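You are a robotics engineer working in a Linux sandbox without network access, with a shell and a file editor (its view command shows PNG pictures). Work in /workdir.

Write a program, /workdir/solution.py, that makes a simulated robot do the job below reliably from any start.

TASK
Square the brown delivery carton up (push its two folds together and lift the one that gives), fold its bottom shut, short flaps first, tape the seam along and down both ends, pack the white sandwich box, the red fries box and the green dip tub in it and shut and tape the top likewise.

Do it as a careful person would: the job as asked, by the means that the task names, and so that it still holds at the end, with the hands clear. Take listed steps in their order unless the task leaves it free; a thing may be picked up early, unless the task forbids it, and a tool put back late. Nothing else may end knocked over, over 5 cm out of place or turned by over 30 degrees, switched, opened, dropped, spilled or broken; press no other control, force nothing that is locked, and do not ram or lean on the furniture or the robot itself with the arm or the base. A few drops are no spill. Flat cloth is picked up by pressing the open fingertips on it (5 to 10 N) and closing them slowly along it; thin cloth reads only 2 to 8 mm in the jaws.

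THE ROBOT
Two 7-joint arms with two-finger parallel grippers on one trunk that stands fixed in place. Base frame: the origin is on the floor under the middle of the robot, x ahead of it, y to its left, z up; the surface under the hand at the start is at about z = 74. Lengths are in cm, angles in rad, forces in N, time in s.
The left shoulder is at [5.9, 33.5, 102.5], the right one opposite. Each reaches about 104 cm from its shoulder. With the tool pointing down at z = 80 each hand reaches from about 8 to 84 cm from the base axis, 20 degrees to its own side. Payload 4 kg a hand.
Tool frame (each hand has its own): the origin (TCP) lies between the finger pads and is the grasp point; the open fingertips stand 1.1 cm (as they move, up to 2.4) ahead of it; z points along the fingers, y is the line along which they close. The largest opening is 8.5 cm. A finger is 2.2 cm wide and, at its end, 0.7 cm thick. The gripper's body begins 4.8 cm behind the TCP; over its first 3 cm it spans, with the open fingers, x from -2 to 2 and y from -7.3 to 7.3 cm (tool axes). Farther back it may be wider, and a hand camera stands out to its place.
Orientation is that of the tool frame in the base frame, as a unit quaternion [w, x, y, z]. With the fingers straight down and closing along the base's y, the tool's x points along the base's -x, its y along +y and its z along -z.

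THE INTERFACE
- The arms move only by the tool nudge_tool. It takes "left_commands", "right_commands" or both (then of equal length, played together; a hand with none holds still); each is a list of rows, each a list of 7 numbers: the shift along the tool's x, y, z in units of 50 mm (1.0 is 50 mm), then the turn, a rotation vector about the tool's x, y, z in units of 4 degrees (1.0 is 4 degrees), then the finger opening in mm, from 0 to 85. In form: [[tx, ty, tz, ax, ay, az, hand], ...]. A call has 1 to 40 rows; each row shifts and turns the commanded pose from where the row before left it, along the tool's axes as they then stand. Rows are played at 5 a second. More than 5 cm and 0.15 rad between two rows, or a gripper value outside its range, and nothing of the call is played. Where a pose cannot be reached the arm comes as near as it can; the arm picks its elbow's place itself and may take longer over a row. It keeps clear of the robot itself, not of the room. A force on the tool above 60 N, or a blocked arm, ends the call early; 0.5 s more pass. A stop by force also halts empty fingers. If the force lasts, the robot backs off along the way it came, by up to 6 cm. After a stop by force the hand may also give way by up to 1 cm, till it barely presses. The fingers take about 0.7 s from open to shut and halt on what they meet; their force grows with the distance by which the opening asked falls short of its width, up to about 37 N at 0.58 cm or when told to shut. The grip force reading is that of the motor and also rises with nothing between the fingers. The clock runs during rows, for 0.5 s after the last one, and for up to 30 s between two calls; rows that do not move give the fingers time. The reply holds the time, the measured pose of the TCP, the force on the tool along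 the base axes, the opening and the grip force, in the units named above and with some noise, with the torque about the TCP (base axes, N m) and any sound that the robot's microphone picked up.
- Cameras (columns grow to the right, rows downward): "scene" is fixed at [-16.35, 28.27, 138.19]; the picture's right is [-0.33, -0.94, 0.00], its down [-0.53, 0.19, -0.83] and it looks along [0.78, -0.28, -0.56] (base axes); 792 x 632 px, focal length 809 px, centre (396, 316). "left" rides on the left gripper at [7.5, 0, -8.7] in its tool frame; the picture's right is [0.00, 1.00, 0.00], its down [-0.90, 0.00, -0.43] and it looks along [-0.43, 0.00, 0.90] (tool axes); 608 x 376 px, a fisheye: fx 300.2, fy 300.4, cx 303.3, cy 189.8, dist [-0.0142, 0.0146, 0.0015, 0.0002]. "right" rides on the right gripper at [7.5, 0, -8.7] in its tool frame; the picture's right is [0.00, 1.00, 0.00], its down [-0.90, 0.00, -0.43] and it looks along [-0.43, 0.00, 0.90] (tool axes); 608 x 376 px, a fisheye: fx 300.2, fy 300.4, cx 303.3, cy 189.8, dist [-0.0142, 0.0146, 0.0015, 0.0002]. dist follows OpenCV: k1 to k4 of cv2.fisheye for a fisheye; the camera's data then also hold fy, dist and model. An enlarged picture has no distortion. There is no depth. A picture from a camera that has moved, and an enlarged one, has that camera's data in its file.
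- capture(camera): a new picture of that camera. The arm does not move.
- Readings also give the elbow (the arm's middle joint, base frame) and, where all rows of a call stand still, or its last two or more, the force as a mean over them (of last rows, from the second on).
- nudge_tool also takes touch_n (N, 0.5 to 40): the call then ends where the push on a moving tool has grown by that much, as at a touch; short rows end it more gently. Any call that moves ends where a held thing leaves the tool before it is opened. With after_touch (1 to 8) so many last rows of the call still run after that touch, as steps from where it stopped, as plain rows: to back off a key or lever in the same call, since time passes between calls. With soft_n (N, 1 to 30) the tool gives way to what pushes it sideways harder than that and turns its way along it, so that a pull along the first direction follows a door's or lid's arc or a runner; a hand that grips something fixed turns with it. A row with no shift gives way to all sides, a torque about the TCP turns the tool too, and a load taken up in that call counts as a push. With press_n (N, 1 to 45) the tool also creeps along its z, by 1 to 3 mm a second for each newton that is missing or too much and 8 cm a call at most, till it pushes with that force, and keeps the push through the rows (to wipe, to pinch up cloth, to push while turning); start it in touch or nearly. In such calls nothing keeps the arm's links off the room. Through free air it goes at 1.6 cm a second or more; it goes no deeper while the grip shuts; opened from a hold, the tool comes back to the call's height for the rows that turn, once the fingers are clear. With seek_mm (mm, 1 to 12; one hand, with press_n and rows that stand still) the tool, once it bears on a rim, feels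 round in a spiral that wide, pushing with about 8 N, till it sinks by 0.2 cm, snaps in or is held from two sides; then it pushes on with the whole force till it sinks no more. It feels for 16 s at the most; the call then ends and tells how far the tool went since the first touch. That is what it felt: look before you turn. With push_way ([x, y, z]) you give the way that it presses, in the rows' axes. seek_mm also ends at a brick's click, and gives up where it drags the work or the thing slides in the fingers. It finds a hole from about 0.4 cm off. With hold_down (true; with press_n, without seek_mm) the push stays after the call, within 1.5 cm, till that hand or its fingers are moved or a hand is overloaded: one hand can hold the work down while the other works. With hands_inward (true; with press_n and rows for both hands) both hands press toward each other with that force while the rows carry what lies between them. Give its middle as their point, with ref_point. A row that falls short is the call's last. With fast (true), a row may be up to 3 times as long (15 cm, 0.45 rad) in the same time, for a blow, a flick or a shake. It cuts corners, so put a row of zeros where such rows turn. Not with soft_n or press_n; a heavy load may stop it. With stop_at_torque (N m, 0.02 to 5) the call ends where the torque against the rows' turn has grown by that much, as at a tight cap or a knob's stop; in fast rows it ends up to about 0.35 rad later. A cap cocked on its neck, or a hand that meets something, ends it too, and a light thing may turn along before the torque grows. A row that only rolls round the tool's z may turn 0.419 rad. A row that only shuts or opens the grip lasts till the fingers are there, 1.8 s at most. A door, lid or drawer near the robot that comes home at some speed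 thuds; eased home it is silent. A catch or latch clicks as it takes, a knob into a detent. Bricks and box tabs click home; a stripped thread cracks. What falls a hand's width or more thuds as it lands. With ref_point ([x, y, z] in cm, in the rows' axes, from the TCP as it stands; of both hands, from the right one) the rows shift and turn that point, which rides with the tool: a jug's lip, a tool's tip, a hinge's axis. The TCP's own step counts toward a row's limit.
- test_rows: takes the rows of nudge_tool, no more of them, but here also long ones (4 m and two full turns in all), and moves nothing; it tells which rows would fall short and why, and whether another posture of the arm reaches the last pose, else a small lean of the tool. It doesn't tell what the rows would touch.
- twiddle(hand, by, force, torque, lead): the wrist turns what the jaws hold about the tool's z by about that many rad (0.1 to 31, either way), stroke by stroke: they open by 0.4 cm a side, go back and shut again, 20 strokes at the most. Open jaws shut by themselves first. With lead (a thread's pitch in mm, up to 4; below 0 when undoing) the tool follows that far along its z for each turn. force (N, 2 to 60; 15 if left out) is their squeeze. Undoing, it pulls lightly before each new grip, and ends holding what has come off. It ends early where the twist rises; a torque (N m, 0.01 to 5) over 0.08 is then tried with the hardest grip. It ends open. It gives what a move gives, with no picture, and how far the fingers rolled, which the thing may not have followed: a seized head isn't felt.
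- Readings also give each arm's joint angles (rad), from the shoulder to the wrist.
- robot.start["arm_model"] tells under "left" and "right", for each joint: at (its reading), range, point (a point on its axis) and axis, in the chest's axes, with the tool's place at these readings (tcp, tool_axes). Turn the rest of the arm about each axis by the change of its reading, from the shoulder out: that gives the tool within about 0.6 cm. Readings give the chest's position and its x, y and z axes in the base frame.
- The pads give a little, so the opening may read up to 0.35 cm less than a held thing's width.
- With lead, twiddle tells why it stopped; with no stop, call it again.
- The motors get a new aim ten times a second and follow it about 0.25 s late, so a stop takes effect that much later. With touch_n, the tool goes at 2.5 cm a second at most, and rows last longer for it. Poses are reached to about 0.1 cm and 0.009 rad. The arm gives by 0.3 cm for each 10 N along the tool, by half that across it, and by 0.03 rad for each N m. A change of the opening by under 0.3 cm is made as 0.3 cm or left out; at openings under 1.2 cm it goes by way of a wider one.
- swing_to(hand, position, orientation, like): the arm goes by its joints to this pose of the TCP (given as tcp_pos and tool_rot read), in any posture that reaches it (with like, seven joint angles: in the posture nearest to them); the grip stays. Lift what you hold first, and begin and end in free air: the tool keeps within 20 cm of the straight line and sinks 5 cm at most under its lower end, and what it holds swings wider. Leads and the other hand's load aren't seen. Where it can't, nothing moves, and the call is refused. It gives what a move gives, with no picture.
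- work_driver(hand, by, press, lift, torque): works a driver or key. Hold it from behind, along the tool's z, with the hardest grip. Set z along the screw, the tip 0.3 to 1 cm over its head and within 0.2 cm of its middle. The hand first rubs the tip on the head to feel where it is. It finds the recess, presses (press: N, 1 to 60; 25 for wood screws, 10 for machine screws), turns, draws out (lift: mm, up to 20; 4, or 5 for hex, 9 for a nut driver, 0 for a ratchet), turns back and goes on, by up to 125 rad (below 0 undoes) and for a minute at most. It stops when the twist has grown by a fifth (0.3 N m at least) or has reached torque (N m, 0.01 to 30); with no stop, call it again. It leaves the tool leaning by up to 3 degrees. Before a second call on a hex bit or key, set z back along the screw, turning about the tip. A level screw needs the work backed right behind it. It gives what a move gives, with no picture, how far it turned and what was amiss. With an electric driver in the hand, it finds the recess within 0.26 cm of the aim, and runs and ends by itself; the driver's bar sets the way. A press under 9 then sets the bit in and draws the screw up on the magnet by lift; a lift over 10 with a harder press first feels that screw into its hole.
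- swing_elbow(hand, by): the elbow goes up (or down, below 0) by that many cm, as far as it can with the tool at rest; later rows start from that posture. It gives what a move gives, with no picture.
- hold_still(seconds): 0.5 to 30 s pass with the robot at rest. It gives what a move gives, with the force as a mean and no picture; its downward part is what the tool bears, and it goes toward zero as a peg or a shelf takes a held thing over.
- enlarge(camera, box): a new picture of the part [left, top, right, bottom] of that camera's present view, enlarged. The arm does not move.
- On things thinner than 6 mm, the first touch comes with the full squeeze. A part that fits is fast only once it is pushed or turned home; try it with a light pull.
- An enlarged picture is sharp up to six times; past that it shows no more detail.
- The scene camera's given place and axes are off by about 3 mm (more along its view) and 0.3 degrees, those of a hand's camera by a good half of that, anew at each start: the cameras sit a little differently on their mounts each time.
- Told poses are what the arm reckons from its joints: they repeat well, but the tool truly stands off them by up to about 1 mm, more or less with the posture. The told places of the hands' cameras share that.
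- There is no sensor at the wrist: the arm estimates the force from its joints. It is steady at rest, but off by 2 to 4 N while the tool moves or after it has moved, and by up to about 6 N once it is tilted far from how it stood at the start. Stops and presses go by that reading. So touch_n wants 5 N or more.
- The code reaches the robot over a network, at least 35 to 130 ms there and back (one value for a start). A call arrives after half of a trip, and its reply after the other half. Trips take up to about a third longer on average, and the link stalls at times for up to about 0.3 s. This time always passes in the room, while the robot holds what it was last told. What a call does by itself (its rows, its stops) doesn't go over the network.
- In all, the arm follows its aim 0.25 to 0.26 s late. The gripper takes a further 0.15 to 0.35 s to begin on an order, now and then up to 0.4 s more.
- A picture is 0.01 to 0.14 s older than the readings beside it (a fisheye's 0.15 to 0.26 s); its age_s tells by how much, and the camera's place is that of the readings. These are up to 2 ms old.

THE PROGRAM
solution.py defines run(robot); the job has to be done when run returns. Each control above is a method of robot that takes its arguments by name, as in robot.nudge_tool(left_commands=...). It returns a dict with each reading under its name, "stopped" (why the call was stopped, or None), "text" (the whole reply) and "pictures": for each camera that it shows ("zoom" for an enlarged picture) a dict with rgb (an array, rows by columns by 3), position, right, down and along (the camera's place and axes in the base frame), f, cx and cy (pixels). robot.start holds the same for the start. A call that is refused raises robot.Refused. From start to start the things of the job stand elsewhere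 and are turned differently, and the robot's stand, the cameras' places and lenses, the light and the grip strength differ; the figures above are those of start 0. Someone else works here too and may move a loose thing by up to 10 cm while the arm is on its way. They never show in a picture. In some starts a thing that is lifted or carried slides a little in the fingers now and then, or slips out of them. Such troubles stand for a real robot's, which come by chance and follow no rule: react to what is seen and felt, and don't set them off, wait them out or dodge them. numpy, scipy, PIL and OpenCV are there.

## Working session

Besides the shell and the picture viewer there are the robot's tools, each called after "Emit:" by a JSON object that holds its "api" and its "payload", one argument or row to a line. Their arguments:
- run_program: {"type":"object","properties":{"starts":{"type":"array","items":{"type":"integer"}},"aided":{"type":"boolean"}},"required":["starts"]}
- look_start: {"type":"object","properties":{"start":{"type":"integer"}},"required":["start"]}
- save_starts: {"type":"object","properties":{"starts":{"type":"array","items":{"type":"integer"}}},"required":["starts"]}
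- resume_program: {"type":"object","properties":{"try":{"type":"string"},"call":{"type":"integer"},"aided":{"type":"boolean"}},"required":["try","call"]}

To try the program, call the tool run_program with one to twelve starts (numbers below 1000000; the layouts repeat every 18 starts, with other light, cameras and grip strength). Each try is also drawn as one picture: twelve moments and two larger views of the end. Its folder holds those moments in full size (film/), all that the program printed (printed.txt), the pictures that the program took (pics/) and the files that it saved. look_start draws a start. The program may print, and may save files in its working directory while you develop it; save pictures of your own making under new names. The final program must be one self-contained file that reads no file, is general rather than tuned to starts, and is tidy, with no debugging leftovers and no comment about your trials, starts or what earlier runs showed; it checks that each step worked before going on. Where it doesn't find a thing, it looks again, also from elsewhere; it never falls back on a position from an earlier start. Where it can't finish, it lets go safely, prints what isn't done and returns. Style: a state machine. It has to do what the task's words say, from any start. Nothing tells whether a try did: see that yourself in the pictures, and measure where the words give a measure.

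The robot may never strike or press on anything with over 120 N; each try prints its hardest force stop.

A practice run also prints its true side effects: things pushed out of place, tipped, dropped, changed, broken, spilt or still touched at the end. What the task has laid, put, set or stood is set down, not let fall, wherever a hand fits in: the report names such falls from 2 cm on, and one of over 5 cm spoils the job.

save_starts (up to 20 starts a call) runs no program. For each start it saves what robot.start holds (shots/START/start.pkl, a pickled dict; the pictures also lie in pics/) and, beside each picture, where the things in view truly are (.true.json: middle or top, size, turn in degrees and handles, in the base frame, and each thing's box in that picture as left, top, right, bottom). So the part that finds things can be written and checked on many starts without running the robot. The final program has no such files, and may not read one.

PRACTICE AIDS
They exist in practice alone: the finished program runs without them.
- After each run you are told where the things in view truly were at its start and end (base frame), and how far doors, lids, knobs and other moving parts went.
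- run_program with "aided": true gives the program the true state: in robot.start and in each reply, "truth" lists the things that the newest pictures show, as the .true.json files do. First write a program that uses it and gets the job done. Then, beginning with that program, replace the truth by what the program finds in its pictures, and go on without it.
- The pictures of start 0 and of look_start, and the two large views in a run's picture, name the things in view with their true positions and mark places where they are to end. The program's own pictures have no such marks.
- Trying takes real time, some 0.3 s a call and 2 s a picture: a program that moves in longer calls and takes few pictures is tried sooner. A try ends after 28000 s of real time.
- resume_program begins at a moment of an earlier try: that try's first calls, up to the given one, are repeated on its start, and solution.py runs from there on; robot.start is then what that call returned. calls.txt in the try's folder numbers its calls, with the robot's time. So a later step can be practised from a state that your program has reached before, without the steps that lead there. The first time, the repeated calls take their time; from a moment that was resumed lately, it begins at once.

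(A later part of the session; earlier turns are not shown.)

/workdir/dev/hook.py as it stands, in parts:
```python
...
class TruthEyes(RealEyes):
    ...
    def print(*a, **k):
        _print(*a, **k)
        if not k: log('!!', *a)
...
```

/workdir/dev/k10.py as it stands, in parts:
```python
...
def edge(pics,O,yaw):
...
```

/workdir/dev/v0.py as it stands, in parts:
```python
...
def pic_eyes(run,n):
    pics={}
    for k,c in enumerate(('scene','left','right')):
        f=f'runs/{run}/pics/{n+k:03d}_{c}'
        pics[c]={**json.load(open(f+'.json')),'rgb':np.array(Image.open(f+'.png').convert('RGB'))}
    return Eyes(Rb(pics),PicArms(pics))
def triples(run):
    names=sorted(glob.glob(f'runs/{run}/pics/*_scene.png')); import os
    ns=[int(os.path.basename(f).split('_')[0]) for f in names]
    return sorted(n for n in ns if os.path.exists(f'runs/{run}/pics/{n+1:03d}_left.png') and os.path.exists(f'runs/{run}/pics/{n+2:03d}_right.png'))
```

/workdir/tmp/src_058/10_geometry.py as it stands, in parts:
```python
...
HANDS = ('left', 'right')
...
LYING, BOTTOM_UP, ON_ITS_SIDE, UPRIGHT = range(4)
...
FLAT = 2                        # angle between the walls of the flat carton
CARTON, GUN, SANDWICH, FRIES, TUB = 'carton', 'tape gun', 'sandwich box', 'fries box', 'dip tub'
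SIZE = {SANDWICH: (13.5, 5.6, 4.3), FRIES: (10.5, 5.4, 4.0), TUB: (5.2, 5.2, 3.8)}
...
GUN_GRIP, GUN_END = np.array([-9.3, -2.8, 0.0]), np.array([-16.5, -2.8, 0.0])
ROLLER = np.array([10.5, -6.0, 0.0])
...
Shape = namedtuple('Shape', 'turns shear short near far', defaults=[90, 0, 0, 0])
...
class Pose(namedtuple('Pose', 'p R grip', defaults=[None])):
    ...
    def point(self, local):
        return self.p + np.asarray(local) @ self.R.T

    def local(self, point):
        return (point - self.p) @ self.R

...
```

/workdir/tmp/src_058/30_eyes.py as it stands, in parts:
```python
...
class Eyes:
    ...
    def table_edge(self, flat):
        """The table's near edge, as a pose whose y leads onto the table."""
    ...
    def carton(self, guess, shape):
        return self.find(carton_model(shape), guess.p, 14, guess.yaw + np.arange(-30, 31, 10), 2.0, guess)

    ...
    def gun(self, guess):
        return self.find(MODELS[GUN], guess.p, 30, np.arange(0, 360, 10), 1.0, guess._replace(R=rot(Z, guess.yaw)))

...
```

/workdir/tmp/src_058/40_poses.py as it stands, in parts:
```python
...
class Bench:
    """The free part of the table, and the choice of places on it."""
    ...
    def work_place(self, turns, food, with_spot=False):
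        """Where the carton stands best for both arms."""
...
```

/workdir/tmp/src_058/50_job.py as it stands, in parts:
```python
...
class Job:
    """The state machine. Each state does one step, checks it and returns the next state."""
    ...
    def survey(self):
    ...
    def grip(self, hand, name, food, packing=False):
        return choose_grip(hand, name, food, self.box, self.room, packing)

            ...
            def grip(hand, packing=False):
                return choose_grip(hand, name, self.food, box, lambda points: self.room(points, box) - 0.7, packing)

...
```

```bash
cd /workdir && cat src/40_poses.py; ls runs/058_start335 runs/058_start335/pics | head -40; cat dev/v73.py; cat vt.sh; cat dry.sh
```

```text
# ---------------------------------------------------------------- tool poses, in the carton's axes

def fingertips(axes, point, corner):
    """Shut fingers with one corner or edge of their end at the point."""
    return Pose(point - axes @ vec(1.1 * corner[0], 0.7 * corner[1], 2.3), axes, 0)


def pushing(axes, point, push):
    """Shut fingers with the part of their end that leads a push at the point."""
    return fingertips(axes, point, np.clip(8 * push @ axes, -1, 1))


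def at_fold(side, x, z, lean, tilt=25):
    """A fingertip's corner against the left (-1) or right (1) end of the carton as it is squared."""
    return fingertips(rot(X, tilt) @ rot(Y, side * lean) @ aimed(-Z, Y), vec(x, 0, z), (-1, -side))


def fold_posture(flat):
    """Lean and tilt with which the right hand reaches the flat's right fold."""
    postures = [(10, 25), (10, 35), (10, 45), (6, 45), (2, 45), (-3, 45), (-3, 52)]
    return next((p for p in postures if stretch('right', flat @ at_fold(1, 31, 4, *p)) < REACH - 1), postures[-1])


def at_folds(angle, lean, tilt, gap=0.0):
    """Left and right fingertip at the folds of the lying carton, whose walls stand at an angle of up to 90."""
    c, s = cos_sin(angle)
    push = np.interp(angle, [FLAT, 15, 30, 50, 90], [0.6, 1.2, 0.9, 0.3, 0])
    return (at_fold(-1, -11.8 - gap, np.interp(angle, [FLAT, 40, 90], [0.42, 0.45, 0.9]), np.interp(angle, [FLAT, 15, 40, 90], [12, 14, 16, 32])),
            at_fold(1, 12 + 17 * c - push + 1.3 * gap, 0.32 + 17 * s, np.interp(angle, [15, 90], [lean, 16]), tilt))


def at_walls(angle, tilt, up):
    """The same for angles from 90 on: the left one is low on its wall, the right one so far up on its own."""
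    c, s = cos_sin(angle)
    return (at_fold(-1, -12 + 4 * c - 0.4 * s, 0.4 + 4 * s + 0.4 * c, np.interp(angle, [90, 135], [45, 70])),
            at_fold(1, 12 + up * c + 0.4 * s, 0.4 + up * s - 0.4 * c, 16, tilt))


def least_tilt(box, pose, reach=REACH - 3):
    """The least tilt toward the robot with which the right arm reaches a pose."""
    return next((tilt for tilt in range(25, 60, 5) if stretch('right', box @ pose(tilt)) < reach), 60)


def wall_tilt(box):
    return least_tilt(box, lambda tilt: at_walls(90, tilt, 17)[1].moved(X), REACH)


def leaning(box):
    """The right fingertip's way down beside the lying carton and on with its wall, as far as that leans."""
    way = [at_walls(angle, wall_tilt(box), 15.8)[1] for angle in range(90, 131, 10)]
    return [way[0].moved(vec(1.5, 0, 3)), way[0].moved(1.5 * X), *way]


def turner(middle, roll, gap):
    """Both left fingertips on the left wall, the hand rolled toward the robot about the carton's length."""
    c, s = cos_sin(55)
    inward = rot(X, roll) @ -Z
    axes = aimed(c * X + s * inward, -X)
    return Pose(middle - (HALF_LENGTH + gap) * X - axes @ vec(-1.1, 0, 1.87), axes, 60)


def pivot(middle, tilt, gap):
    """One right fingertip's corner on the right wall, for the carton to turn about."""
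    axes = rot(X, tilt) @ rot(Y, 28) @ aimed(-Z, X) @ rot(Z, 12)
    return pushing(axes, middle + (HALF_LENGTH + gap) * X, -X)


def overreach(box):
    """How far the lying carton has to go to the left for the right hand to take it."""
    return next((back for back in range(12) if stretch('right', box @ pivot(vec(-back, 0, 12), 60, 4)) < REACH), 12)


def at_short_flap(side, deck, angle):
    """Shut fingers behind a short flap that is folded in by the angle."""
    c, s = cos_sin(angle)
    along, push = vec(-side * s, 0, c), vec(-side * c, 0, -s)
    lean, tilt = np.interp(angle, [0, 60, 130], [12, 18, 12]), np.interp(angle, [0, 90], [28, 17])
    axes = rot(X, tilt) @ rot(Y, side * lean) @ aimed(-Z, X)
    return pushing(axes, vec(side * 12.15, 1.2, deck - 0.6) + 6.3 * along - 0.2 * push, push)


def on_short_flaps(deck, height):
    """Open fingers with a tip over each short flap, beside the far wall."""
    axes = rot(X, 12) @ aimed(-Z, Y)
    return Pose(vec(0, 5.7, deck + height) - 1.1 * axes[:, 2], axes, 85)


def at_long_flap(side, deck, angle, grip, back=0.0):
    """Fingers astride the left end of the near (-1) or far (1) long flap, folded in by the angle."""
    c, s = cos_sin(angle)
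    along = vec(0, -side * s, c)
    place = vec(-11.8 - back, side * 8.7, deck - 0.2) + 6.6 * along
    return Pose(place, aimed(X - 0.27 * along, along), grip)


def on_long_flaps(deck, height, grip=80):
    """Open fingers with a tip over each long flap."""
    axes = rot(Y, -40) @ aimed(-Z, X)
    return Pose(vec(-5.5, 0, deck + height) - axes @ vec(-1.1, 0, 1.3), axes, grip)


def beside_seam(deck, height):
    """Shut fingers on the far flap, out of the tape gun's way."""
    axes = rot(Z, -32) @ rot(Y, -47) @ aimed(-Z, X)
    return pushing(axes, vec(-6.5, 6.2, deck + height), -Z)


def holding(deck):
    """The left hand's way while the tape is laid, in short."""
    return [on_long_flaps(deck, 12), on_long_flaps(deck, 0), beside_seam(deck, 0)]


def watching(hand, deck):
    """A camera on the carton from beyond the hand's end of it."""
    if hand == 'left':
        return Pose(vec(-23, -2, deck + 7), aimed(vec(1, 0.1, -0.4), Z), 85)
    return Pose(vec(18, -5, deck + 12), rot(X, 25) @ rot(Y, 20) @ aimed(-Z, X), 85)


def overlooking(hand, point):
    """In the base's axes: a camera high over the point."""
    return within_reach(hand, Pose(vec(point[0] - 6, point[1], TABLE + 36), rot(Y, -30) @ aimed(-Z, X), 85))


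def parked(hand):
    """In the base's axes: a hand out of the other's way."""
    return Pose(vec(32, -50 * SIDE[hand], TABLE + 31), rot(Y, -28) @ aimed(-Z, X))


def taping(x, z, lean):
    """The gun over the seam with its roller at the place, the handle leaning leftward by the angle."""
    axes = rot(Y, -lean) @ np.column_stack([-Z, X, -Y])
    return Pose(vec(x, 0, z) - axes @ ROLLER, axes)


def gun_grip(skew=0.0):
    """The tool on the handle, in the gun's axes."""
    return Pose(GUN_GRIP, rot(Z, skew) @ aimed(X - Z, -X))


def swivelled(offset):
    """The gun, in its own former axes, once it has swivelled in the fingers till its nose is so far aside."""
    pivot, nose = -14 * X, 7 * X
    axes = rot(Y, -np.degrees(offset / (nose - pivot)[0]))
    return Pose(pivot - axes @ pivot, axes)


def upending(lying, upright, room):
    """The tool's way from the lying gun to the upright one: a low half roll, made where there is room for it."""
    balls = placed(thing_balls(GUN), gun_grip().inverse())

    def low(pose):
        height = (pose @ gun_grip().inverse()).point([ROLLER, 0 * X])[:, 2].min() - TABLE
        return within_reach('right', pose.moved((7 - height) * Z), LADEN)

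    def way(detour):
        half = Pose((lying.p + upright.p) / 2 + detour, upright.R @ rot(Z, 90))
        return [low(a.toward(b, share)) for a, b in ((lying, half), (half, upright)) for share in (0.25, 0.5, 0.75, 1)][:-1]

    def cost(detour):
        swept = np.vstack([placed(balls, pose) for pose in way(detour)])
        return np.sum(excess(2.5 + swept[:, 3] - room(swept[:, :3])) ** 2) + 0.1 * detour @ detour

    return [lying, *way(min((vec(x, y, 0) for x, y in product(range(-12, 13, 3), repeat=2)), key=cost)), upright]


def gun_skew(gun):
    """The least skew of the fingers on the handle with which the right arm reaches it."""
    return min(range(-39, 40, 3), key=lambda skew: abs(skew) + 20 * excess(stretch('right', gun @ gun_grip(skew)) - REACH - 1))


def gun_rest(home):
    """The place nearest to the gun's own at which the right arm can lay it down."""
    def cost(place):
        distance, angle = place.gap(home)
        return distance ** 2 + (angle / 6) ** 2 + 30 * excess(stretch('right', place @ gun_grip()) - REACH - 0.5)

    middle = vec(-3.65, -0.9, 0)
    return min((home @ Pose(middle + vec(x, y, 0) - rot(Z, turn) @ middle, rot(Z, turn))
                for x, y, turn in product(range(-4, 5), range(-4, 5), range(-24, 25, 3)) if x * x + y * y <= 16), key=cost)


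def face_down(gun):
    return gun.R[2, 2] < -0.5


def on_edge(gun):
    return abs(gun.R[2, 2]) < 0.5


def spun(gun, angle, lever=0 * X):
    """The lying gun after a push on a point of it has turned it by the angle."""
    centre = gun.point(-0.2 * lever)
    return Pose(centre + rot(Z, angle) @ (gun.p - centre), rot(Z, angle) @ gun.R)


def overturning(gun):
    """The tool's way from the handle's end of a gun on its face: up about the nose, half round, and down again."""
    end = Pose.on_table(*gun.point(GUN_END)[:2], gun.yaw)
    axes = rot(Y, -35) @ aimed(-Z, X)
    arc = [end @ Pose(vec(27 - 27 * c, 0, 2.4 + 27 * s), axes) for c, s in map(cos_sin, range(0, 67, 11))]
    top = within_reach('right', arc[-1])
    drawn = top.p - arc[-1].p
    up = [pose.moved(share * drawn) for pose, share in zip(arc, np.linspace(0, 1, len(arc)))]
    down = [pose.moved(drawn + share * (0.7 * Z - 3 * end.R[:, 0])) for pose, share in zip(arc[::-1], np.linspace(0, 1, len(arc)))]
    return up + [top @ Pose(0 * X, rot(Z, 90))], [pose @ Pose(0 * X, rot(Z, 180)) for pose in down]


def hindrance(hand, tools, width, room, spare=0):
    """How far poses of a hand lie out of its reach, or it and its forearm in other things."""
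    reach = np.array([stretch(hand, tool) for tool in tools])
    balls = np.vstack([part for tool in tools for part in (placed(hand_balls(width), tool), forearm_balls(hand, tool))])
    return excess(spare + np.max([*(reach - REACH - 2), *(FOLDED - reach), *(balls[:, 3] - room(balls[:, :3]))]))


def poke(point, most, bias=0 * X):
    """Shut right fingers with their tip at the point, leaning toward the shoulder as far as the arm's reach needs."""
    outward = unit(unit((point - SHOULDER['right']) * vec(1, 1, 0)) + bias)
    tools = [fingertips(aimed(s * outward - c * Z, outward), point, (0, 0)) for c, s in map(cos_sin, range(10, most + 1, 5))]
    return next((tool for tool in tools if stretch('right', tool) < REACH - 3), tools[-1])


def toppling(gun, room, edge):
    """The fingertip's way that tips a gun on edge over, onto its back unless the table ends there; or None."""
    push = gun.R[:, 2] * (-1 if edge.local(gun.p - 14 * gun.R[:, 2])[1] > 4 else 1)
    way = [poke(gun.p + 3.5 * Z + gap * push, 50, 0.5 * push) for gap in (-6.5, -3, 0, 3.5)]
    return None if hindrance('right', way, 0, room, -1) else way


def turning(gun, turn, room):
    """The fingertip's way that pushes the lying gun round by its roller or by its handle; or None."""
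    side = np.sign(turn)
    for lever in (ROLLER, GUN_END + 1.5 * X):
        places = [spun(gun, angle, lever) for angle in np.linspace(-side * 230 / np.linalg.norm(lever), turn, 8)]
        way = [poke(place.point(lever) - 2.3 * side * np.cross(Z, place.R @ unit(lever)) - 0.4 * Z, 35) for place in places]
        if not hindrance('right', way, 0, room, 0.5):
            return way
    return None


def taking(gun, room, spare=0):
    """How far the right hand is from getting hold of the gun as it lies or stands."""
    if face_down(gun):
        return hindrance('right', sum(overturning(gun), []), 5.5, room, spare)
    skew = gun_skew(gun)
    return hindrance('right', [gun @ gun_grip(skew)], 5.5, room, spare) + excess(-30 - skew)     # a finger would meet the roll


def gun_turn(gun, room, edge):
    """The first push of the least turn after which the right hand can take the lying gun: 0 if it needs none, None if none will do."""
    if not taking(gun, room):
        return 0
    for size, side in product(range(15, 211, 15) if edge.local(gun.p)[1] > 10 else (), (-1, 1)):
        starts, push = np.linspace(0, side * size, 1 + size // 70, endpoint=False, retstep=True)
        swept = np.vstack([placed(thing_balls(GUN), spun(gun, side * angle)) for angle in range(15, size + 1, 15)])
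        if (not taking(spun(gun, side * size), room, 4) and np.all(room(swept[:, :3]) > swept[:, 3] - 1)
                and all(turning(spun(gun, start), push, room) for start in starts)):
            return push
    return None


def sliding(hand, top, shift, room):
    """A fingertip's way down onto a thing's top and on by a shift, as upright as reach and room allow; or None."""
    bearing = heading(top - SHOULDER[hand])
    for pitch, aside in sorted(product(range(10, 61, 10), range(-90, 91, 30)), key=lambda lean: lean[0] + 0.3 * abs(lean[1])):
        tip = pushing(rot(Z, bearing + aside) @ rot(Y, -pitch) @ aimed(-Z, X), top, -Z)
        way = [tip.moved(5 * Z), tip, tip.moved(shift / 2), tip.moved(shift)]
        if not hindrance(hand, way, 0, room, 0.5):
            return way
    return None


@lru_cache(None)
def food_grip(name, pitch, roll=0.0, skew=0.0, along=0.0):
    """The tool on a piece of food, in its axes: origin under its middle, x along its length."""
    return Pose(vec(along, 0, SIZE[name][2] - 0.8), rot(Z, skew) @ rot(X, roll) @ rot(Y, -pitch) @ aimed(-Z, X))


def over(tool, height):
    """The tool raised in the plane between its fingers."""
    return tool.moved(height * unit(Z - tool.R[2, 1] * tool.R[:, 1]))


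def key_poses(turns):
    """The poses that stretch the arms most while the carton stands with one of its ends up."""
    deck, middle = MIDDLE[turns] + 5.3, vec(0, 0, MIDDLE[turns])
    poses = [('left', turner(middle, -30, 3)), ('left', at_short_flap(-1, deck, 130)),
             ('left', at_long_flap(1, deck, 0, 0)), ('left', at_long_flap(-1, deck, 0, 0, 7)),
             ('left', on_long_flaps(deck, 8)), ('left', beside_seam(deck, 3)),
             ('right', pivot(middle, 35, 3)), ('right', at_short_flap(1, deck, -20)),
             ('right', on_short_flaps(deck, 8))]
    poses += [('right', taping(x, deck + z, lean) @ gun_grip()) for x, z, lean in ((16, -2, -32), (-14, -6, 58))]
    if turns == UPRIGHT:
        poses.append(('right', Pose(vec(4, -1, deck + 10), rot(X, 8) @ aimed(-Z, Y))))
    return poses


def footprint(half_x, half_y):
    return np.array([vec(half_x * i, half_y * j, 0) for i, j in product((-1, 0, 1), repeat=2)])


class Bench:
    """The free part of the table, and the choice of places on it."""

    SPOTS = [vec(-23.5, y, 0) for y in (-3, 1, 5, 9)]   # beside the carton, for handing food on

    def __init__(self, flat, edge, gun, food):
        self.flat, self.edge, self.gun = flat, edge, gun
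        self.leeway = 0.0   # by which the leaflet is known to stand farther back than reckoned
        points = np.array([place.p for place in food.values()])
        row = np.linalg.svd(points[:, :2] - points[:, :2].mean(0))[2][0]
        self.board = Pose.on_table(*points[:, :2].mean(0), heading(row))

    def room(self, points):
        """Clearance from the table's edge, from the board, from the leaflet and from the hand on the gun."""
        return np.minimum.reduce([self.edge.local(points)[..., 1], self.off_board(points), 18.5 - self.flat.local(points)[..., 1],
                                  outside(self.gun.local(points) - GUN_GRIP, 25, 14)])

    def off_board(self, points):
        return outside(self.board.local(points), 14.3, 9.3)

    def leaflet(self, points):
        """Distance of points from the space behind the flat, where the leaflet leans."""
        x, y, z = self.flat.local(points).T
        behind = np.minimum(y - 18.5, self.edge.local(points)[:, 1] - 40)
        return np.maximum.reduce([0.55 * z - 0.83 * behind + self.leeway, z - 27, np.abs(x - 9) - 24])

    def allow_for(self, balls):
        """The leaflet stands behind a thing that has come to rest in front of it."""
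        self.leeway = 0.0
        self.leeway = excess(np.max(balls[:, 3] - 1.5 - self.leaflet(balls[:, :3])))

    def squaring_shift(self, flat, food):
        """How far the flat has to go to the right for the left hand to keep off the board and the food."""
        things = [(self.board, (28.6, 18.6, BOARD)), *((place, SIZE[name]) for name, place in food.items())]
        balls = placed(hand_balls(0), at_walls(135, 0, 0)[0])
        for shift in range(17):
            points = [(place.local(flat.point(balls[:, :3] + shift * X)), size) for place, size in things]
            gaps = [np.hypot(excess(outside(p, length / 2, width / 2)), excess(p[:, 2] - height)) for p, (length, width, height) in points]
            if np.all(gaps > balls[:, 3] - 0.8):
                break
        return shift

    def work_place(self, turns, food, with_spot=False):
        """Where the carton stands best for both arms."""
        x, y, yaw = (a.ravel() for a in np.meshgrid(np.arange(40., 80), np.arange(-40., 15), np.arange(-110., -20, 3)))
        c, s = cos_sin(yaw)

        def at(p):
            return np.stack([x + c * p[0] - s * p[1], y + s * p[0] + c * p[1], np.full_like(x, TABLE + p[2])], -1)

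        def tightest(middle, half_x, half_y):
            return np.min([self.room(at(point)) for point in middle + footprint(half_x, half_y)], 0)

        cost = 0.002 * (yaw + 65) ** 2 + 3 * excess(3.5 - tightest(0 * X, HALF_LENGTH, HALF_WIDTH)) ** 2
        for hand, pose in key_poses(turns):
            own, other = (np.linalg.norm(at(pose.wrist) - SHOULDER[h], axis=1)
                          for h in (HANDS if hand == 'left' else HANDS[::-1]))
            cost += 0.1 * excess(own - 62) ** 2 + 2 * excess(own - 68) ** 2
            cost += 0.3 * excess(34 - own) ** 2 + 0.3 * excess(28 - other) ** 2
        deck = MIDDLE[turns] + 5.3
        left, right = (at(pose.wrist) - SHOULDER['left'] for pose in (beside_seam(deck, 0), taping(-14, deck - 5, 58) @ gun_grip()))
        cost += 0.15 * excess(12 - np.cross(right, left)[:, 2] / np.hypot(*left.T[:2])) ** 2
        for place in food.values():
            dx, dy = place.p[0] - x, place.p[1] - y
            distance = outside(np.stack([c * dx + s * dy, c * dy - s * dx], -1), HALF_LENGTH, HALF_WIDTH)
            cost += excess(14 - distance) ** 2
        if with_spot:
            cost += 2 * excess(2.5 - np.max([tightest(spot, 2.8, 6.8) for spot in self.SPOTS], 0)) ** 2
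        best = cost.argmin()
        return Pose.on_table(x[best], y[best], yaw[best])

    def spot(self, box):
        """The freest place beside the carton for a piece of food, its length across the carton."""
        best = max(self.SPOTS, key=lambda spot: min(self.room(box.point(spot + footprint(2.8, 6.8))).min(), 4) - 0.02 * abs(spot[1]))
        return box @ Pose(best, rot(Z, 90))

    def sidings(self, box, food):
        """Places to which the upright carton can be carried without meeting anything, the nearest first."""
        middle = (MIDDLE[UPRIGHT] + 2) * Z
        hands = {'left': turner(middle, 15, 5), 'right': pivot(middle + 4 * Z, 45, 5)}
        things = np.vstack([placed(thing_balls(name), place)[:, :3] for name, place in food.items()])
        for x, y, turn in sorted(product(range(-20, 21, 5), range(-15, 1, 3), (0, -15, 15)), key=lambda step: np.linalg.norm(step * vec(1, 1, 0.4))):
            place = box @ Pose(vec(x, y, 0), rot(Z, turn))
            corners = place.point(footprint(HALF_LENGTH, HALF_WIDTH))
            gaps = [outside(box.toward(place, share).local(things), HALF_LENGTH, HALF_WIDTH).min() for share in np.linspace(0, 1, 6)]
            if (np.hypot(x, y) > 4.5 and self.edge.local(corners)[:, 1].min() > -3 and self.off_board(corners).min() > 1
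                    and self.leaflet(corners).min() > 0 and outside(self.gun.local(corners) + 4 * X, 15, 7).min() > 7
                    and min(gaps) > min(gaps[0], 4) - 0.3 and all(FOLDED + 3 < stretch(hand, place @ hands[hand]) < REACH - 1 for hand in HANDS)):
                yield place


def crowded(flat, food):
    """Whether food stands where the left hand's knuckle goes as the flat is squared."""
    knuckle = flat.point(vec(-19.5, -2.5, 0))
    return any(outside(place.local(knuckle), SIZE[name][0] / 2, SIZE[name][1] / 2) < 2 for name, place in food.items())


def berths(name, held, packed):
    """In the carton's axes: where a piece of food is lowered and let go, beside the others or else on top."""
    axes = rot(Z, 0 if name == TUB else 90)
    tool = Pose(0 * X, axes) @ held
    knuckles, camera = tool.point([vec(0, y, z) for y in (-7.1, 7.1) for z in (-4, -9)])[:, 0], tool.point(vec(9.8, 0, -8.4))[1]

    def berth(x, y=0.0):
        return Pose(vec(np.clip(x, -11.5 - knuckles.min(), 11.5 - knuckles.max()), min(y, 7.75 - camera), FLOOR), axes)

    for lowered, final in STOWAGE[name]:
        under = [place for other, place in packed.items()
                 if abs(place.p[0] - berth(lowered).p[0]) < np.abs(place.R[0]) @ SIZE[other] / 2 + 3.0]
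        if not under:
            return berth(lowered), berth(final)
    return [berth(under[0].p[0], np.clip(under[0].p[1], -1, 1))] * 2


def awkwardness(hand, tool, box):
    """What a tool pose costs in reach, in roll of the wrist and in nearness to the carton."""
    body = np.array([vec(9.8, 0, -8.4), vec(-5.4, 0, -10), vec(0, 7.4, -5), vec(0, -7.4, -5), vec(-4.5, 0, -18)])
    reach = stretch(hand, tool.moved(2 * Z))
    spin = abs(wrap(tool.yaw - heading(tool.wrist - SHOULDER[hand])))
    beyond = excess(reach - REACH - 2 * (hand == 'left')) + excess(FOLDED - reach) + excess(spin - 145)
    if beyond:
        return 1000 + beyond
    crowding = excess(2.5 - outside(box.local(tool.point(body)), HALF_LENGTH, HALF_WIDTH).min())
    return 0.03 * spin + 8 * crowding + excess(reach - 66) ** 2 / 2 + excess(36 - reach)


FINGERS = np.vstack([np.linspace(vec(x, side * a, b), vec(x, side * c, d), 5) for x, side in product((-1.3, 1.3), (-1, 1))
                     for a, b, c, d in ((4.6, 1.3, 4.9, -2), (4.9, -2, 7.3, -3.6), (7.4, -4.2, 7.5, -8.5))])


def jostling(tool, food):
    """How deep the backs of the open fingers would reach into pieces of food."""
    depths = [0.0]
    for name, place in food.items():
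        (length, width, height), points = SIZE[name], place.local(tool.point(FINGERS))
        depths.append(np.minimum(-outside(points, length / 2, width / 2), height - points[:, 2]).max() + 0.3)
    return max(depths)


def choose_grip(hand, name, food, box, room, packing=False):
    """The most upright grip that is free, as the food's place (turned to suit) and the tool on it; or None.

    For packing there are only those grips with which the hand fits into the carton."""
    if name == TUB:
        grips = [(pitch, 0, 0, 0) for pitch in ([36] if packing else [15, 25, 36, 45, 55])]
    elif packing:
        play = 7.2 - SIZE[name][0] / 2
        grips = [(pitch, roll, 0, min(0.18 * pitch - 2.2 + play, 0)) for pitch, roll in product(range(0, 16, 5), range(-8, 9, 4))]
    else:
        grips = product(range(0, 51, 10), range(-24, 25, 3), (0, -8, 8), (0, -2.5, -4.5))
    options, others = [], {other: place for other, place in food.items() if other != name}
    stands = [food[name] @ Pose(0 * X, rot(Z, turn)) for turn in range(0, 360, 15 if name == TUB else 180)]
    for turned, (pitch, roll, skew, along) in product(stands, grips):
        grip = food_grip(name, pitch, roll, skew, along)
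        cost = 0.3 * abs(pitch - 5) + abs(roll) + 0.6 * abs(skew) + 2 * abs(along) + awkwardness(hand, turned @ grip, box)
        if cost < 1000 and (depth := jostling(turned @ grip, others)) < 0.2:
            options.append((cost + 100 * depth, turned, grip))
    return next(((turned, grip) for _, turned, grip in sorted(options, key=lambda option: option[0])
                 if not hindrance(hand, [turned @ grip, over(turned @ grip, 8)], 7.8, room)), None)
runs/058_start335:
calls.txt
film
film.png
pics
printed.txt
solution.py

runs/058_start335/pics:
000_left.json
000_left.png
000_right.json
000_right.png
000_scene.json
000_scene.png
001_scene.json
001_scene.png
002_left.json
002_left.png
003_right.json
003_right.png
010_scene.json
010_scene.png
011_left.json
011_left.png
012_right.json
012_right.png
033_scene.json
033_scene.png
034_left.json
034_left.png
035_right.json
035_right.png
042_scene.json
042_scene.png
043_left.json
043_left.png
044_right.json
044_right.png
051_scene.json
exec(open('src/50_job.py').read())
run='056_start321'
e=pic_eyes(run,1); f=e.survey(); print({k:(v.p,round(v.yaw)) for k,v in f.items()})
flat=f[CARTON]; edge=e.table_edge(flat); print('edge',edge.p,edge.yaw)
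food={n:f[n] for n in SIZE}
j=Job.__new__(Job); j.bench=Bench(flat,edge,f[GUN],food); j.food=food; j.shape=Shape(BOTTOM_UP,short=77,near=38,far=38)
j.box=j.bench.work_place(BOTTOM_UP,food); print('box',j.box.p,j.box.yaw)
guess=Pose.on_table(*(j.box@taping(14,j.deck,-10)).p[:2],0,3); print('guess',guess.p)
ns=[n for n in triples(run) if n>150][:5]
for n in ns:
    e=pic_eyes(run,n); s=e.fallen_gun(guess)
    print(n,s and (s.p,round(s.yaw),s.R[2],j.room(s.p[None]+6*Z),flat.local(s.p),edge.local(s.p)))
#!/bin/bash
cd /workdir; n=$1; shift; cat src/10_geometry.py src/20_arms.py src/3*.py src/40_poses.py dev/v0.py dev/$n.py > tmp/t_$n.py; python3 tmp/t_$n.py "$@"
#!/bin/bash
cd /workdir; cat src/*.py > tmp/t_dry$$.py; echo 'import os' >> tmp/t_dry$$.py; cat dev/v0.py dev/dry.py >> tmp/t_dry$$.py; OMP_NUM_THREADS=1 python3 tmp/t_dry$$.py "$@"; rm tmp/t_dry$$.py
```

```bash
cd /workdir && cat > dev/v75.py <<'EOF'
exec(open('src/50_job.py').read())
import sys,json
np.set_printoptions(precision=1,suppress=True)
def st(run):
    e=pic_eyes(run,1); f=e.survey(); print(run,{k:(v.p,round(v.yaw)) for k,v in f.items()})
    return e,f
run='058_start335'
e,f=st(run)
flat=f[CARTON]; print('gun in flat', flat.local(f[GUN].p), 'end',flat.local(f[GUN].point(GUN_END)), 'roller', flat.local(f[GUN].point(ROLLER)))
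for n in triples(run)[1:5]:
    e=pic_eyes(run,n); s=e.carton(flat,Shape(LYING,FLAT)); g=e.gun(f[GUN]); print(n, s and (s.p,s.yaw), g and (g.p,g.yaw))
for run in ('058_start331',):
    e,f=st(run)
    flat=f[CARTON]; edge=e.table_edge(flat); print('edge',edge.p,edge.yaw)
    food={n:f[n] for n in SIZE}
    j=Job.__new__(Job); j.bench=Bench(flat,edge,f[GUN],food); j.food=food; j.shape=Shape(UPRIGHT); j.gun=f[GUN]
    j.box=j.bench.work_place(UPRIGHT,food,True); print('box',j.box.p,j.box.yaw)
    for n in SIZE:
        print(n,[bool(j.grip(h,n,food)) for h in HANDS], bool(j.grip('right',n,food,True)))
EOF
./vt.sh v75; for r in 335 331; do tail -5 runs/058_start$r/calls.txt; done; ls runs | grep -E "start(295|313|299|317|277|281)"; cat dev/v0.py | head -80
```

```text
058_start335 {'carton': (array([ 64.5, -12.7,  74. ]), -57), 'tape gun': (array([ 94.2, -34.3,  77. ]), 22), 'fries box': (array([54.7, 20.5, 75.2]), -73), 'dip tub': (array([63.1, 23.5, 75.2]), 22), 'sandwich box': (array([45.9, 17.8, 75.2]), 111)}
gun in flat [34.3 13.   3. ] end [33.8 -3.7  3. ] roller [42.3 22.1  3. ]
10 (array([ 64.4, -12.8,  74. ]), np.float64(-56.64139177572046)) (array([ 94. , -34.1,  77. ]), np.float64(22.676959938665846))
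33 (array([ 67.4, -16.8,  74. ]), np.float64(-54.87704729326845)) (array([ 96.9, -37.5,  77. ]), np.float64(13.712080013143032))
42 (array([ 67.3, -16.7,  74. ]), np.float64(-55.1290965050473)) (array([ 96.9, -37.5,  77. ]), np.float64(13.712080013143032))
51 (array([ 67.1, -17. ,  74. ]), np.float64(-54.37294886971073)) (array([ 96.9, -37.4,  77. ]), np.float64(14.015439907998767))
058_start331 {'carton': (array([ 60.9, -15.2,  74. ]), -100), 'tape gun': (array([ 70.6, -63.9,  77. ]), -13), 'fries box': (array([78.5, 13.6, 75.2]), 87), 'dip tub': (array([69.1, 13.6, 75.2]), -25), 'sandwich box': (array([87.6, 11. , 75.2]), 70)}
edge [ 44.4 -15.2  74. ] -90.0
box [ 60. -25.  74.] -68.00000000000001
sandwich box [False, True] False
fries box [True, True] False
dip tub [True, True] True
201 424.9 s nudge_tool
202 426.7 s nudge_tool
203 428.1 s nudge_tool
204 429.9 s nudge_tool
205 430.9 s nudge_tool
295 670.1 s nudge_tool
296 671.8 s nudge_tool
297 673.2 s nudge_tool
298 677.1 s nudge_tool
299 681.0 s nudge_tool
042_start277
043_start281
048_start295
048_start299
055_start313
056_start317
import pickle,json,time,sys,glob
from PIL import Image
np.set_printoptions(precision=2,suppress=True,linewidth=200)
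L=json.load(open('dev/layouts.json'))
TN = {SANDWICH: 'white sandwich box', FRIES: 'red fries box', TUB: 'green dip tub', GUN: 'red tape gun', CARTON:'brown delivery carton'}
class R: pass
ST0=pickle.load(open("shots/0/start.pkl","rb"))
def arms_of(reading,carrying=None):
    r=R(); r.start={**ST0,**reading}; a=Arms(r,None)
    if carrying:
        a.carrying=carrying
        for h,t in carrying.items():
            if t: a.held[h]=gun_grip() if t==GUN else food_grip(t,36 if t==TUB else 5)
    return a
def overlay(v,colour,items=(),raw=False):
    im=v.rgb.copy()
    if not raw:
        m=v.maps[colour]; im[m>.5]=(im[m>.5]*.5+np.array([255,0,255])*.5).astype(np.uint8); z=np.abs(m)<.01; im[z]=(im[z]*.6+np.array([0,0,255])*.4).astype(np.uint8)
    for model,pose,col in items:
        for solids in model.values():
            cv2.drawContours(im,cv2.findContours(v.outline(solids,pose),cv2.RETR_LIST,cv2.CHAIN_APPROX_NONE)[0],-1,col,1)
    return im
def sheet(ims,cols,w,name='tmp/m.png',labels=None):
    h=int(w*.66); W=np.zeros((h*((len(ims)+cols-1)//cols),w*cols,3),np.uint8)
    for k,im in enumerate(ims):
        s=min(w/im.shape[1],h/im.shape[0]); im=cv2.resize(im,None,fx=s,fy=s,interpolation=cv2.INTER_AREA)[:h,:w]
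        if labels: cv2.putText(im,str(labels[k]),(3,16),0,.55,(255,255,0),1)
        W[h*(k//cols):h*(k//cols)+im.shape[0],w*(k%cols):w*(k%cols)+im.shape[1]]=im
    Image.fromarray(W).save(name)
def start_views(s):
    st=pickle.load(open(f'shots/{s}/start.pkl','rb')); a=arms_of(st)
    return [View(st['pictures'][c],a) for c in ('scene','left','right')]

def unplain(v):
    if isinstance(v,tuple) and v and isinstance(v[0],str) and v[0]=='Pose': return Pose(v[1],v[2])
    if isinstance(v,tuple) and v and isinstance(v[0],str) and v[0]=='Shape': return Shape(*v[1:])
    if isinstance(v,list): return [unplain(x) for x in v]
    return v
def load(f):
    r=pickle.load(open(f,'rb'))
    for k in ('guess','shape','shapes','held'):
        if k in r: r[k]=unplain(r[k])
    for p in r['pics'].values(): p['rgb']=cv2.imdecode(p['png'],1)
    return r
class Rb:
    def __init__(s,pics): s.pics=pics
    def capture(s,camera): return {'pictures':s.pics}
def eyes_of(r):
    a=arms_of(r['reading'],r['carrying'])
    if r.get('held'):
        for h,v in zip(HANDS,r['held']):
            if v: a.held[h]=v
    return Eyes(Rb(r['pics']),a)

class PicArms:
    """Arms as far as the hand cameras' places tell."""
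    def __init__(s,pics):
        s.tool={}; s.carrying=dict.fromkeys(HANDS); s.reading={}
        mount=Pose(vec(7.5,0,-8.7),np.column_stack([[0,1,0],[-.902,0,-.431],[-.431,0,.902]]))
        for h in HANDS:
            p=pics[h]; s.tool[h]=Pose(np.array(p['position'],float),np.column_stack([p['right'],p['down'],p['along']]))@mount.inverse()
    def pose(s,h): return s.tool[h]
    def balls(s,h): return np.vstack([placed(hand_balls(6),s.tool[h]),forearm_balls(h,s.tool[h])])
    def load(s,h): return np.zeros((0,4))
def pic_eyes(run,n):
    pics={}
    for k,c in enumerate(('scene','left','right')):
        f=f'runs/{run}/pics/{n+k:03d}_{c}'
        pics[c]={**json.load(open(f+'.json')),'rgb':np.array(Image.open(f+'.png').convert('RGB'))}
    return Eyes(Rb(pics),PicArms(pics))
def triples(run):
    names=sorted(glob.glob(f'runs/{run}/pics/*_scene.png')); import os
    ns=[int(os.path.basename(f).split('_')[0]) for f in names]
    return sorted(n for n in ns if os.path.exists(f'runs/{run}/pics/{n+1:03d}_left.png') and os.path.exists(f'runs/{run}/pics/{n+2:03d}_right.png'))
```

```bash
cd /workdir && python3 -c "
from PIL import Image
ims=[Image.open('runs/058_start335/pics/'+n).convert('RGB') for n in ('001_scene.png','010_scene.png','012_right.png','033_scene.png')]
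W=Image.new('RGB',(1584,1264))
for i,im in enumerate(ims): W.paste(im,((i%2)*792,(i//2)*632))
W.save('tmp/m.png')"; sed -n 720,800p src/50_job.py
```

```text
        self.food[name], held = grip(place)
        tool = self.food[name] @ held
        arms.travel(**{hand: [over(tool, 5), *way(self.food[name])[hand][1:]]})
        self.lower(hand, tool, name)
        if not arms.grasp(hand, SIZE[name][1], 5):
            arms.set_fingers(hand, 78)
            raise Trouble(f'the fingers missed the {name}')
        arms.carrying[hand], arms.held[hand] = name, held
        arms.shift(step=0.7, **{hand: 2 * Z})
        self.rise(hand, height=tool.p[2] - TABLE + lift)

    def set_down(self, hand, place, height=7):
        """Put what a hand carries at the place and lift the hand off it."""
        arms = self.arms
        tool, reach = place @ arms.held[hand], LADEN if arms.carrying[hand] == GUN else REACH
        arms.travel(**{hand: [within_reach(hand, tool.moved(height * Z), reach), tool]})
        arms.move(step=1.2, **{hand: within_reach(hand, tool.moved(3 * Z), reach)})
        arms.move(step=0.5, hold=2, touch=12, **{hand: [tool.moved(0.8 * Z), tool.moved(0.4 * Z), tool]})
        self.release(hand)
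        tool = arms.aim[hand]
        arms.move(step=1.5, hold=1, **{hand: [over(tool, 3), within_reach(hand, over(tool, 7), REACH)]})

    def put_back(self):
        """Set down what the hands hold where it came from."""
        for hand, thing in self.arms.carrying.items():
            if thing:
                self.set_down(hand, gun_rest(self.gun_home) if thing == GUN else self.food[thing])

    def release(self, hand):
        self.arms.carrying[hand] = None
        self.arms.set_fingers(hand, max(50, 10 * self.arms.width(hand) + 8))

    # -------------------------------------------------------------------------------------- ending

    def finish(self):
        self.arms.travel(**{hand: parked(hand) for hand in HANDS})
        print('The carton is packed and taped.')

    def give_up(self):
        """Set down what the hands hold and tell what is left to do."""
        steps = {'squaring the carton': self.work, 'taping its bottom': BOTTOM_UP in self.taped,
                 'packing it': self.bench and not self.food, 'taping its top': UPRIGHT in self.taped}
        print('Not done: ' + (', '.join(step for step, done in steps.items() if not done) or 'tidying up'))
        self.put_back()


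def run(robot):
    job = Job(robot)
    job.run(job.survey)
```

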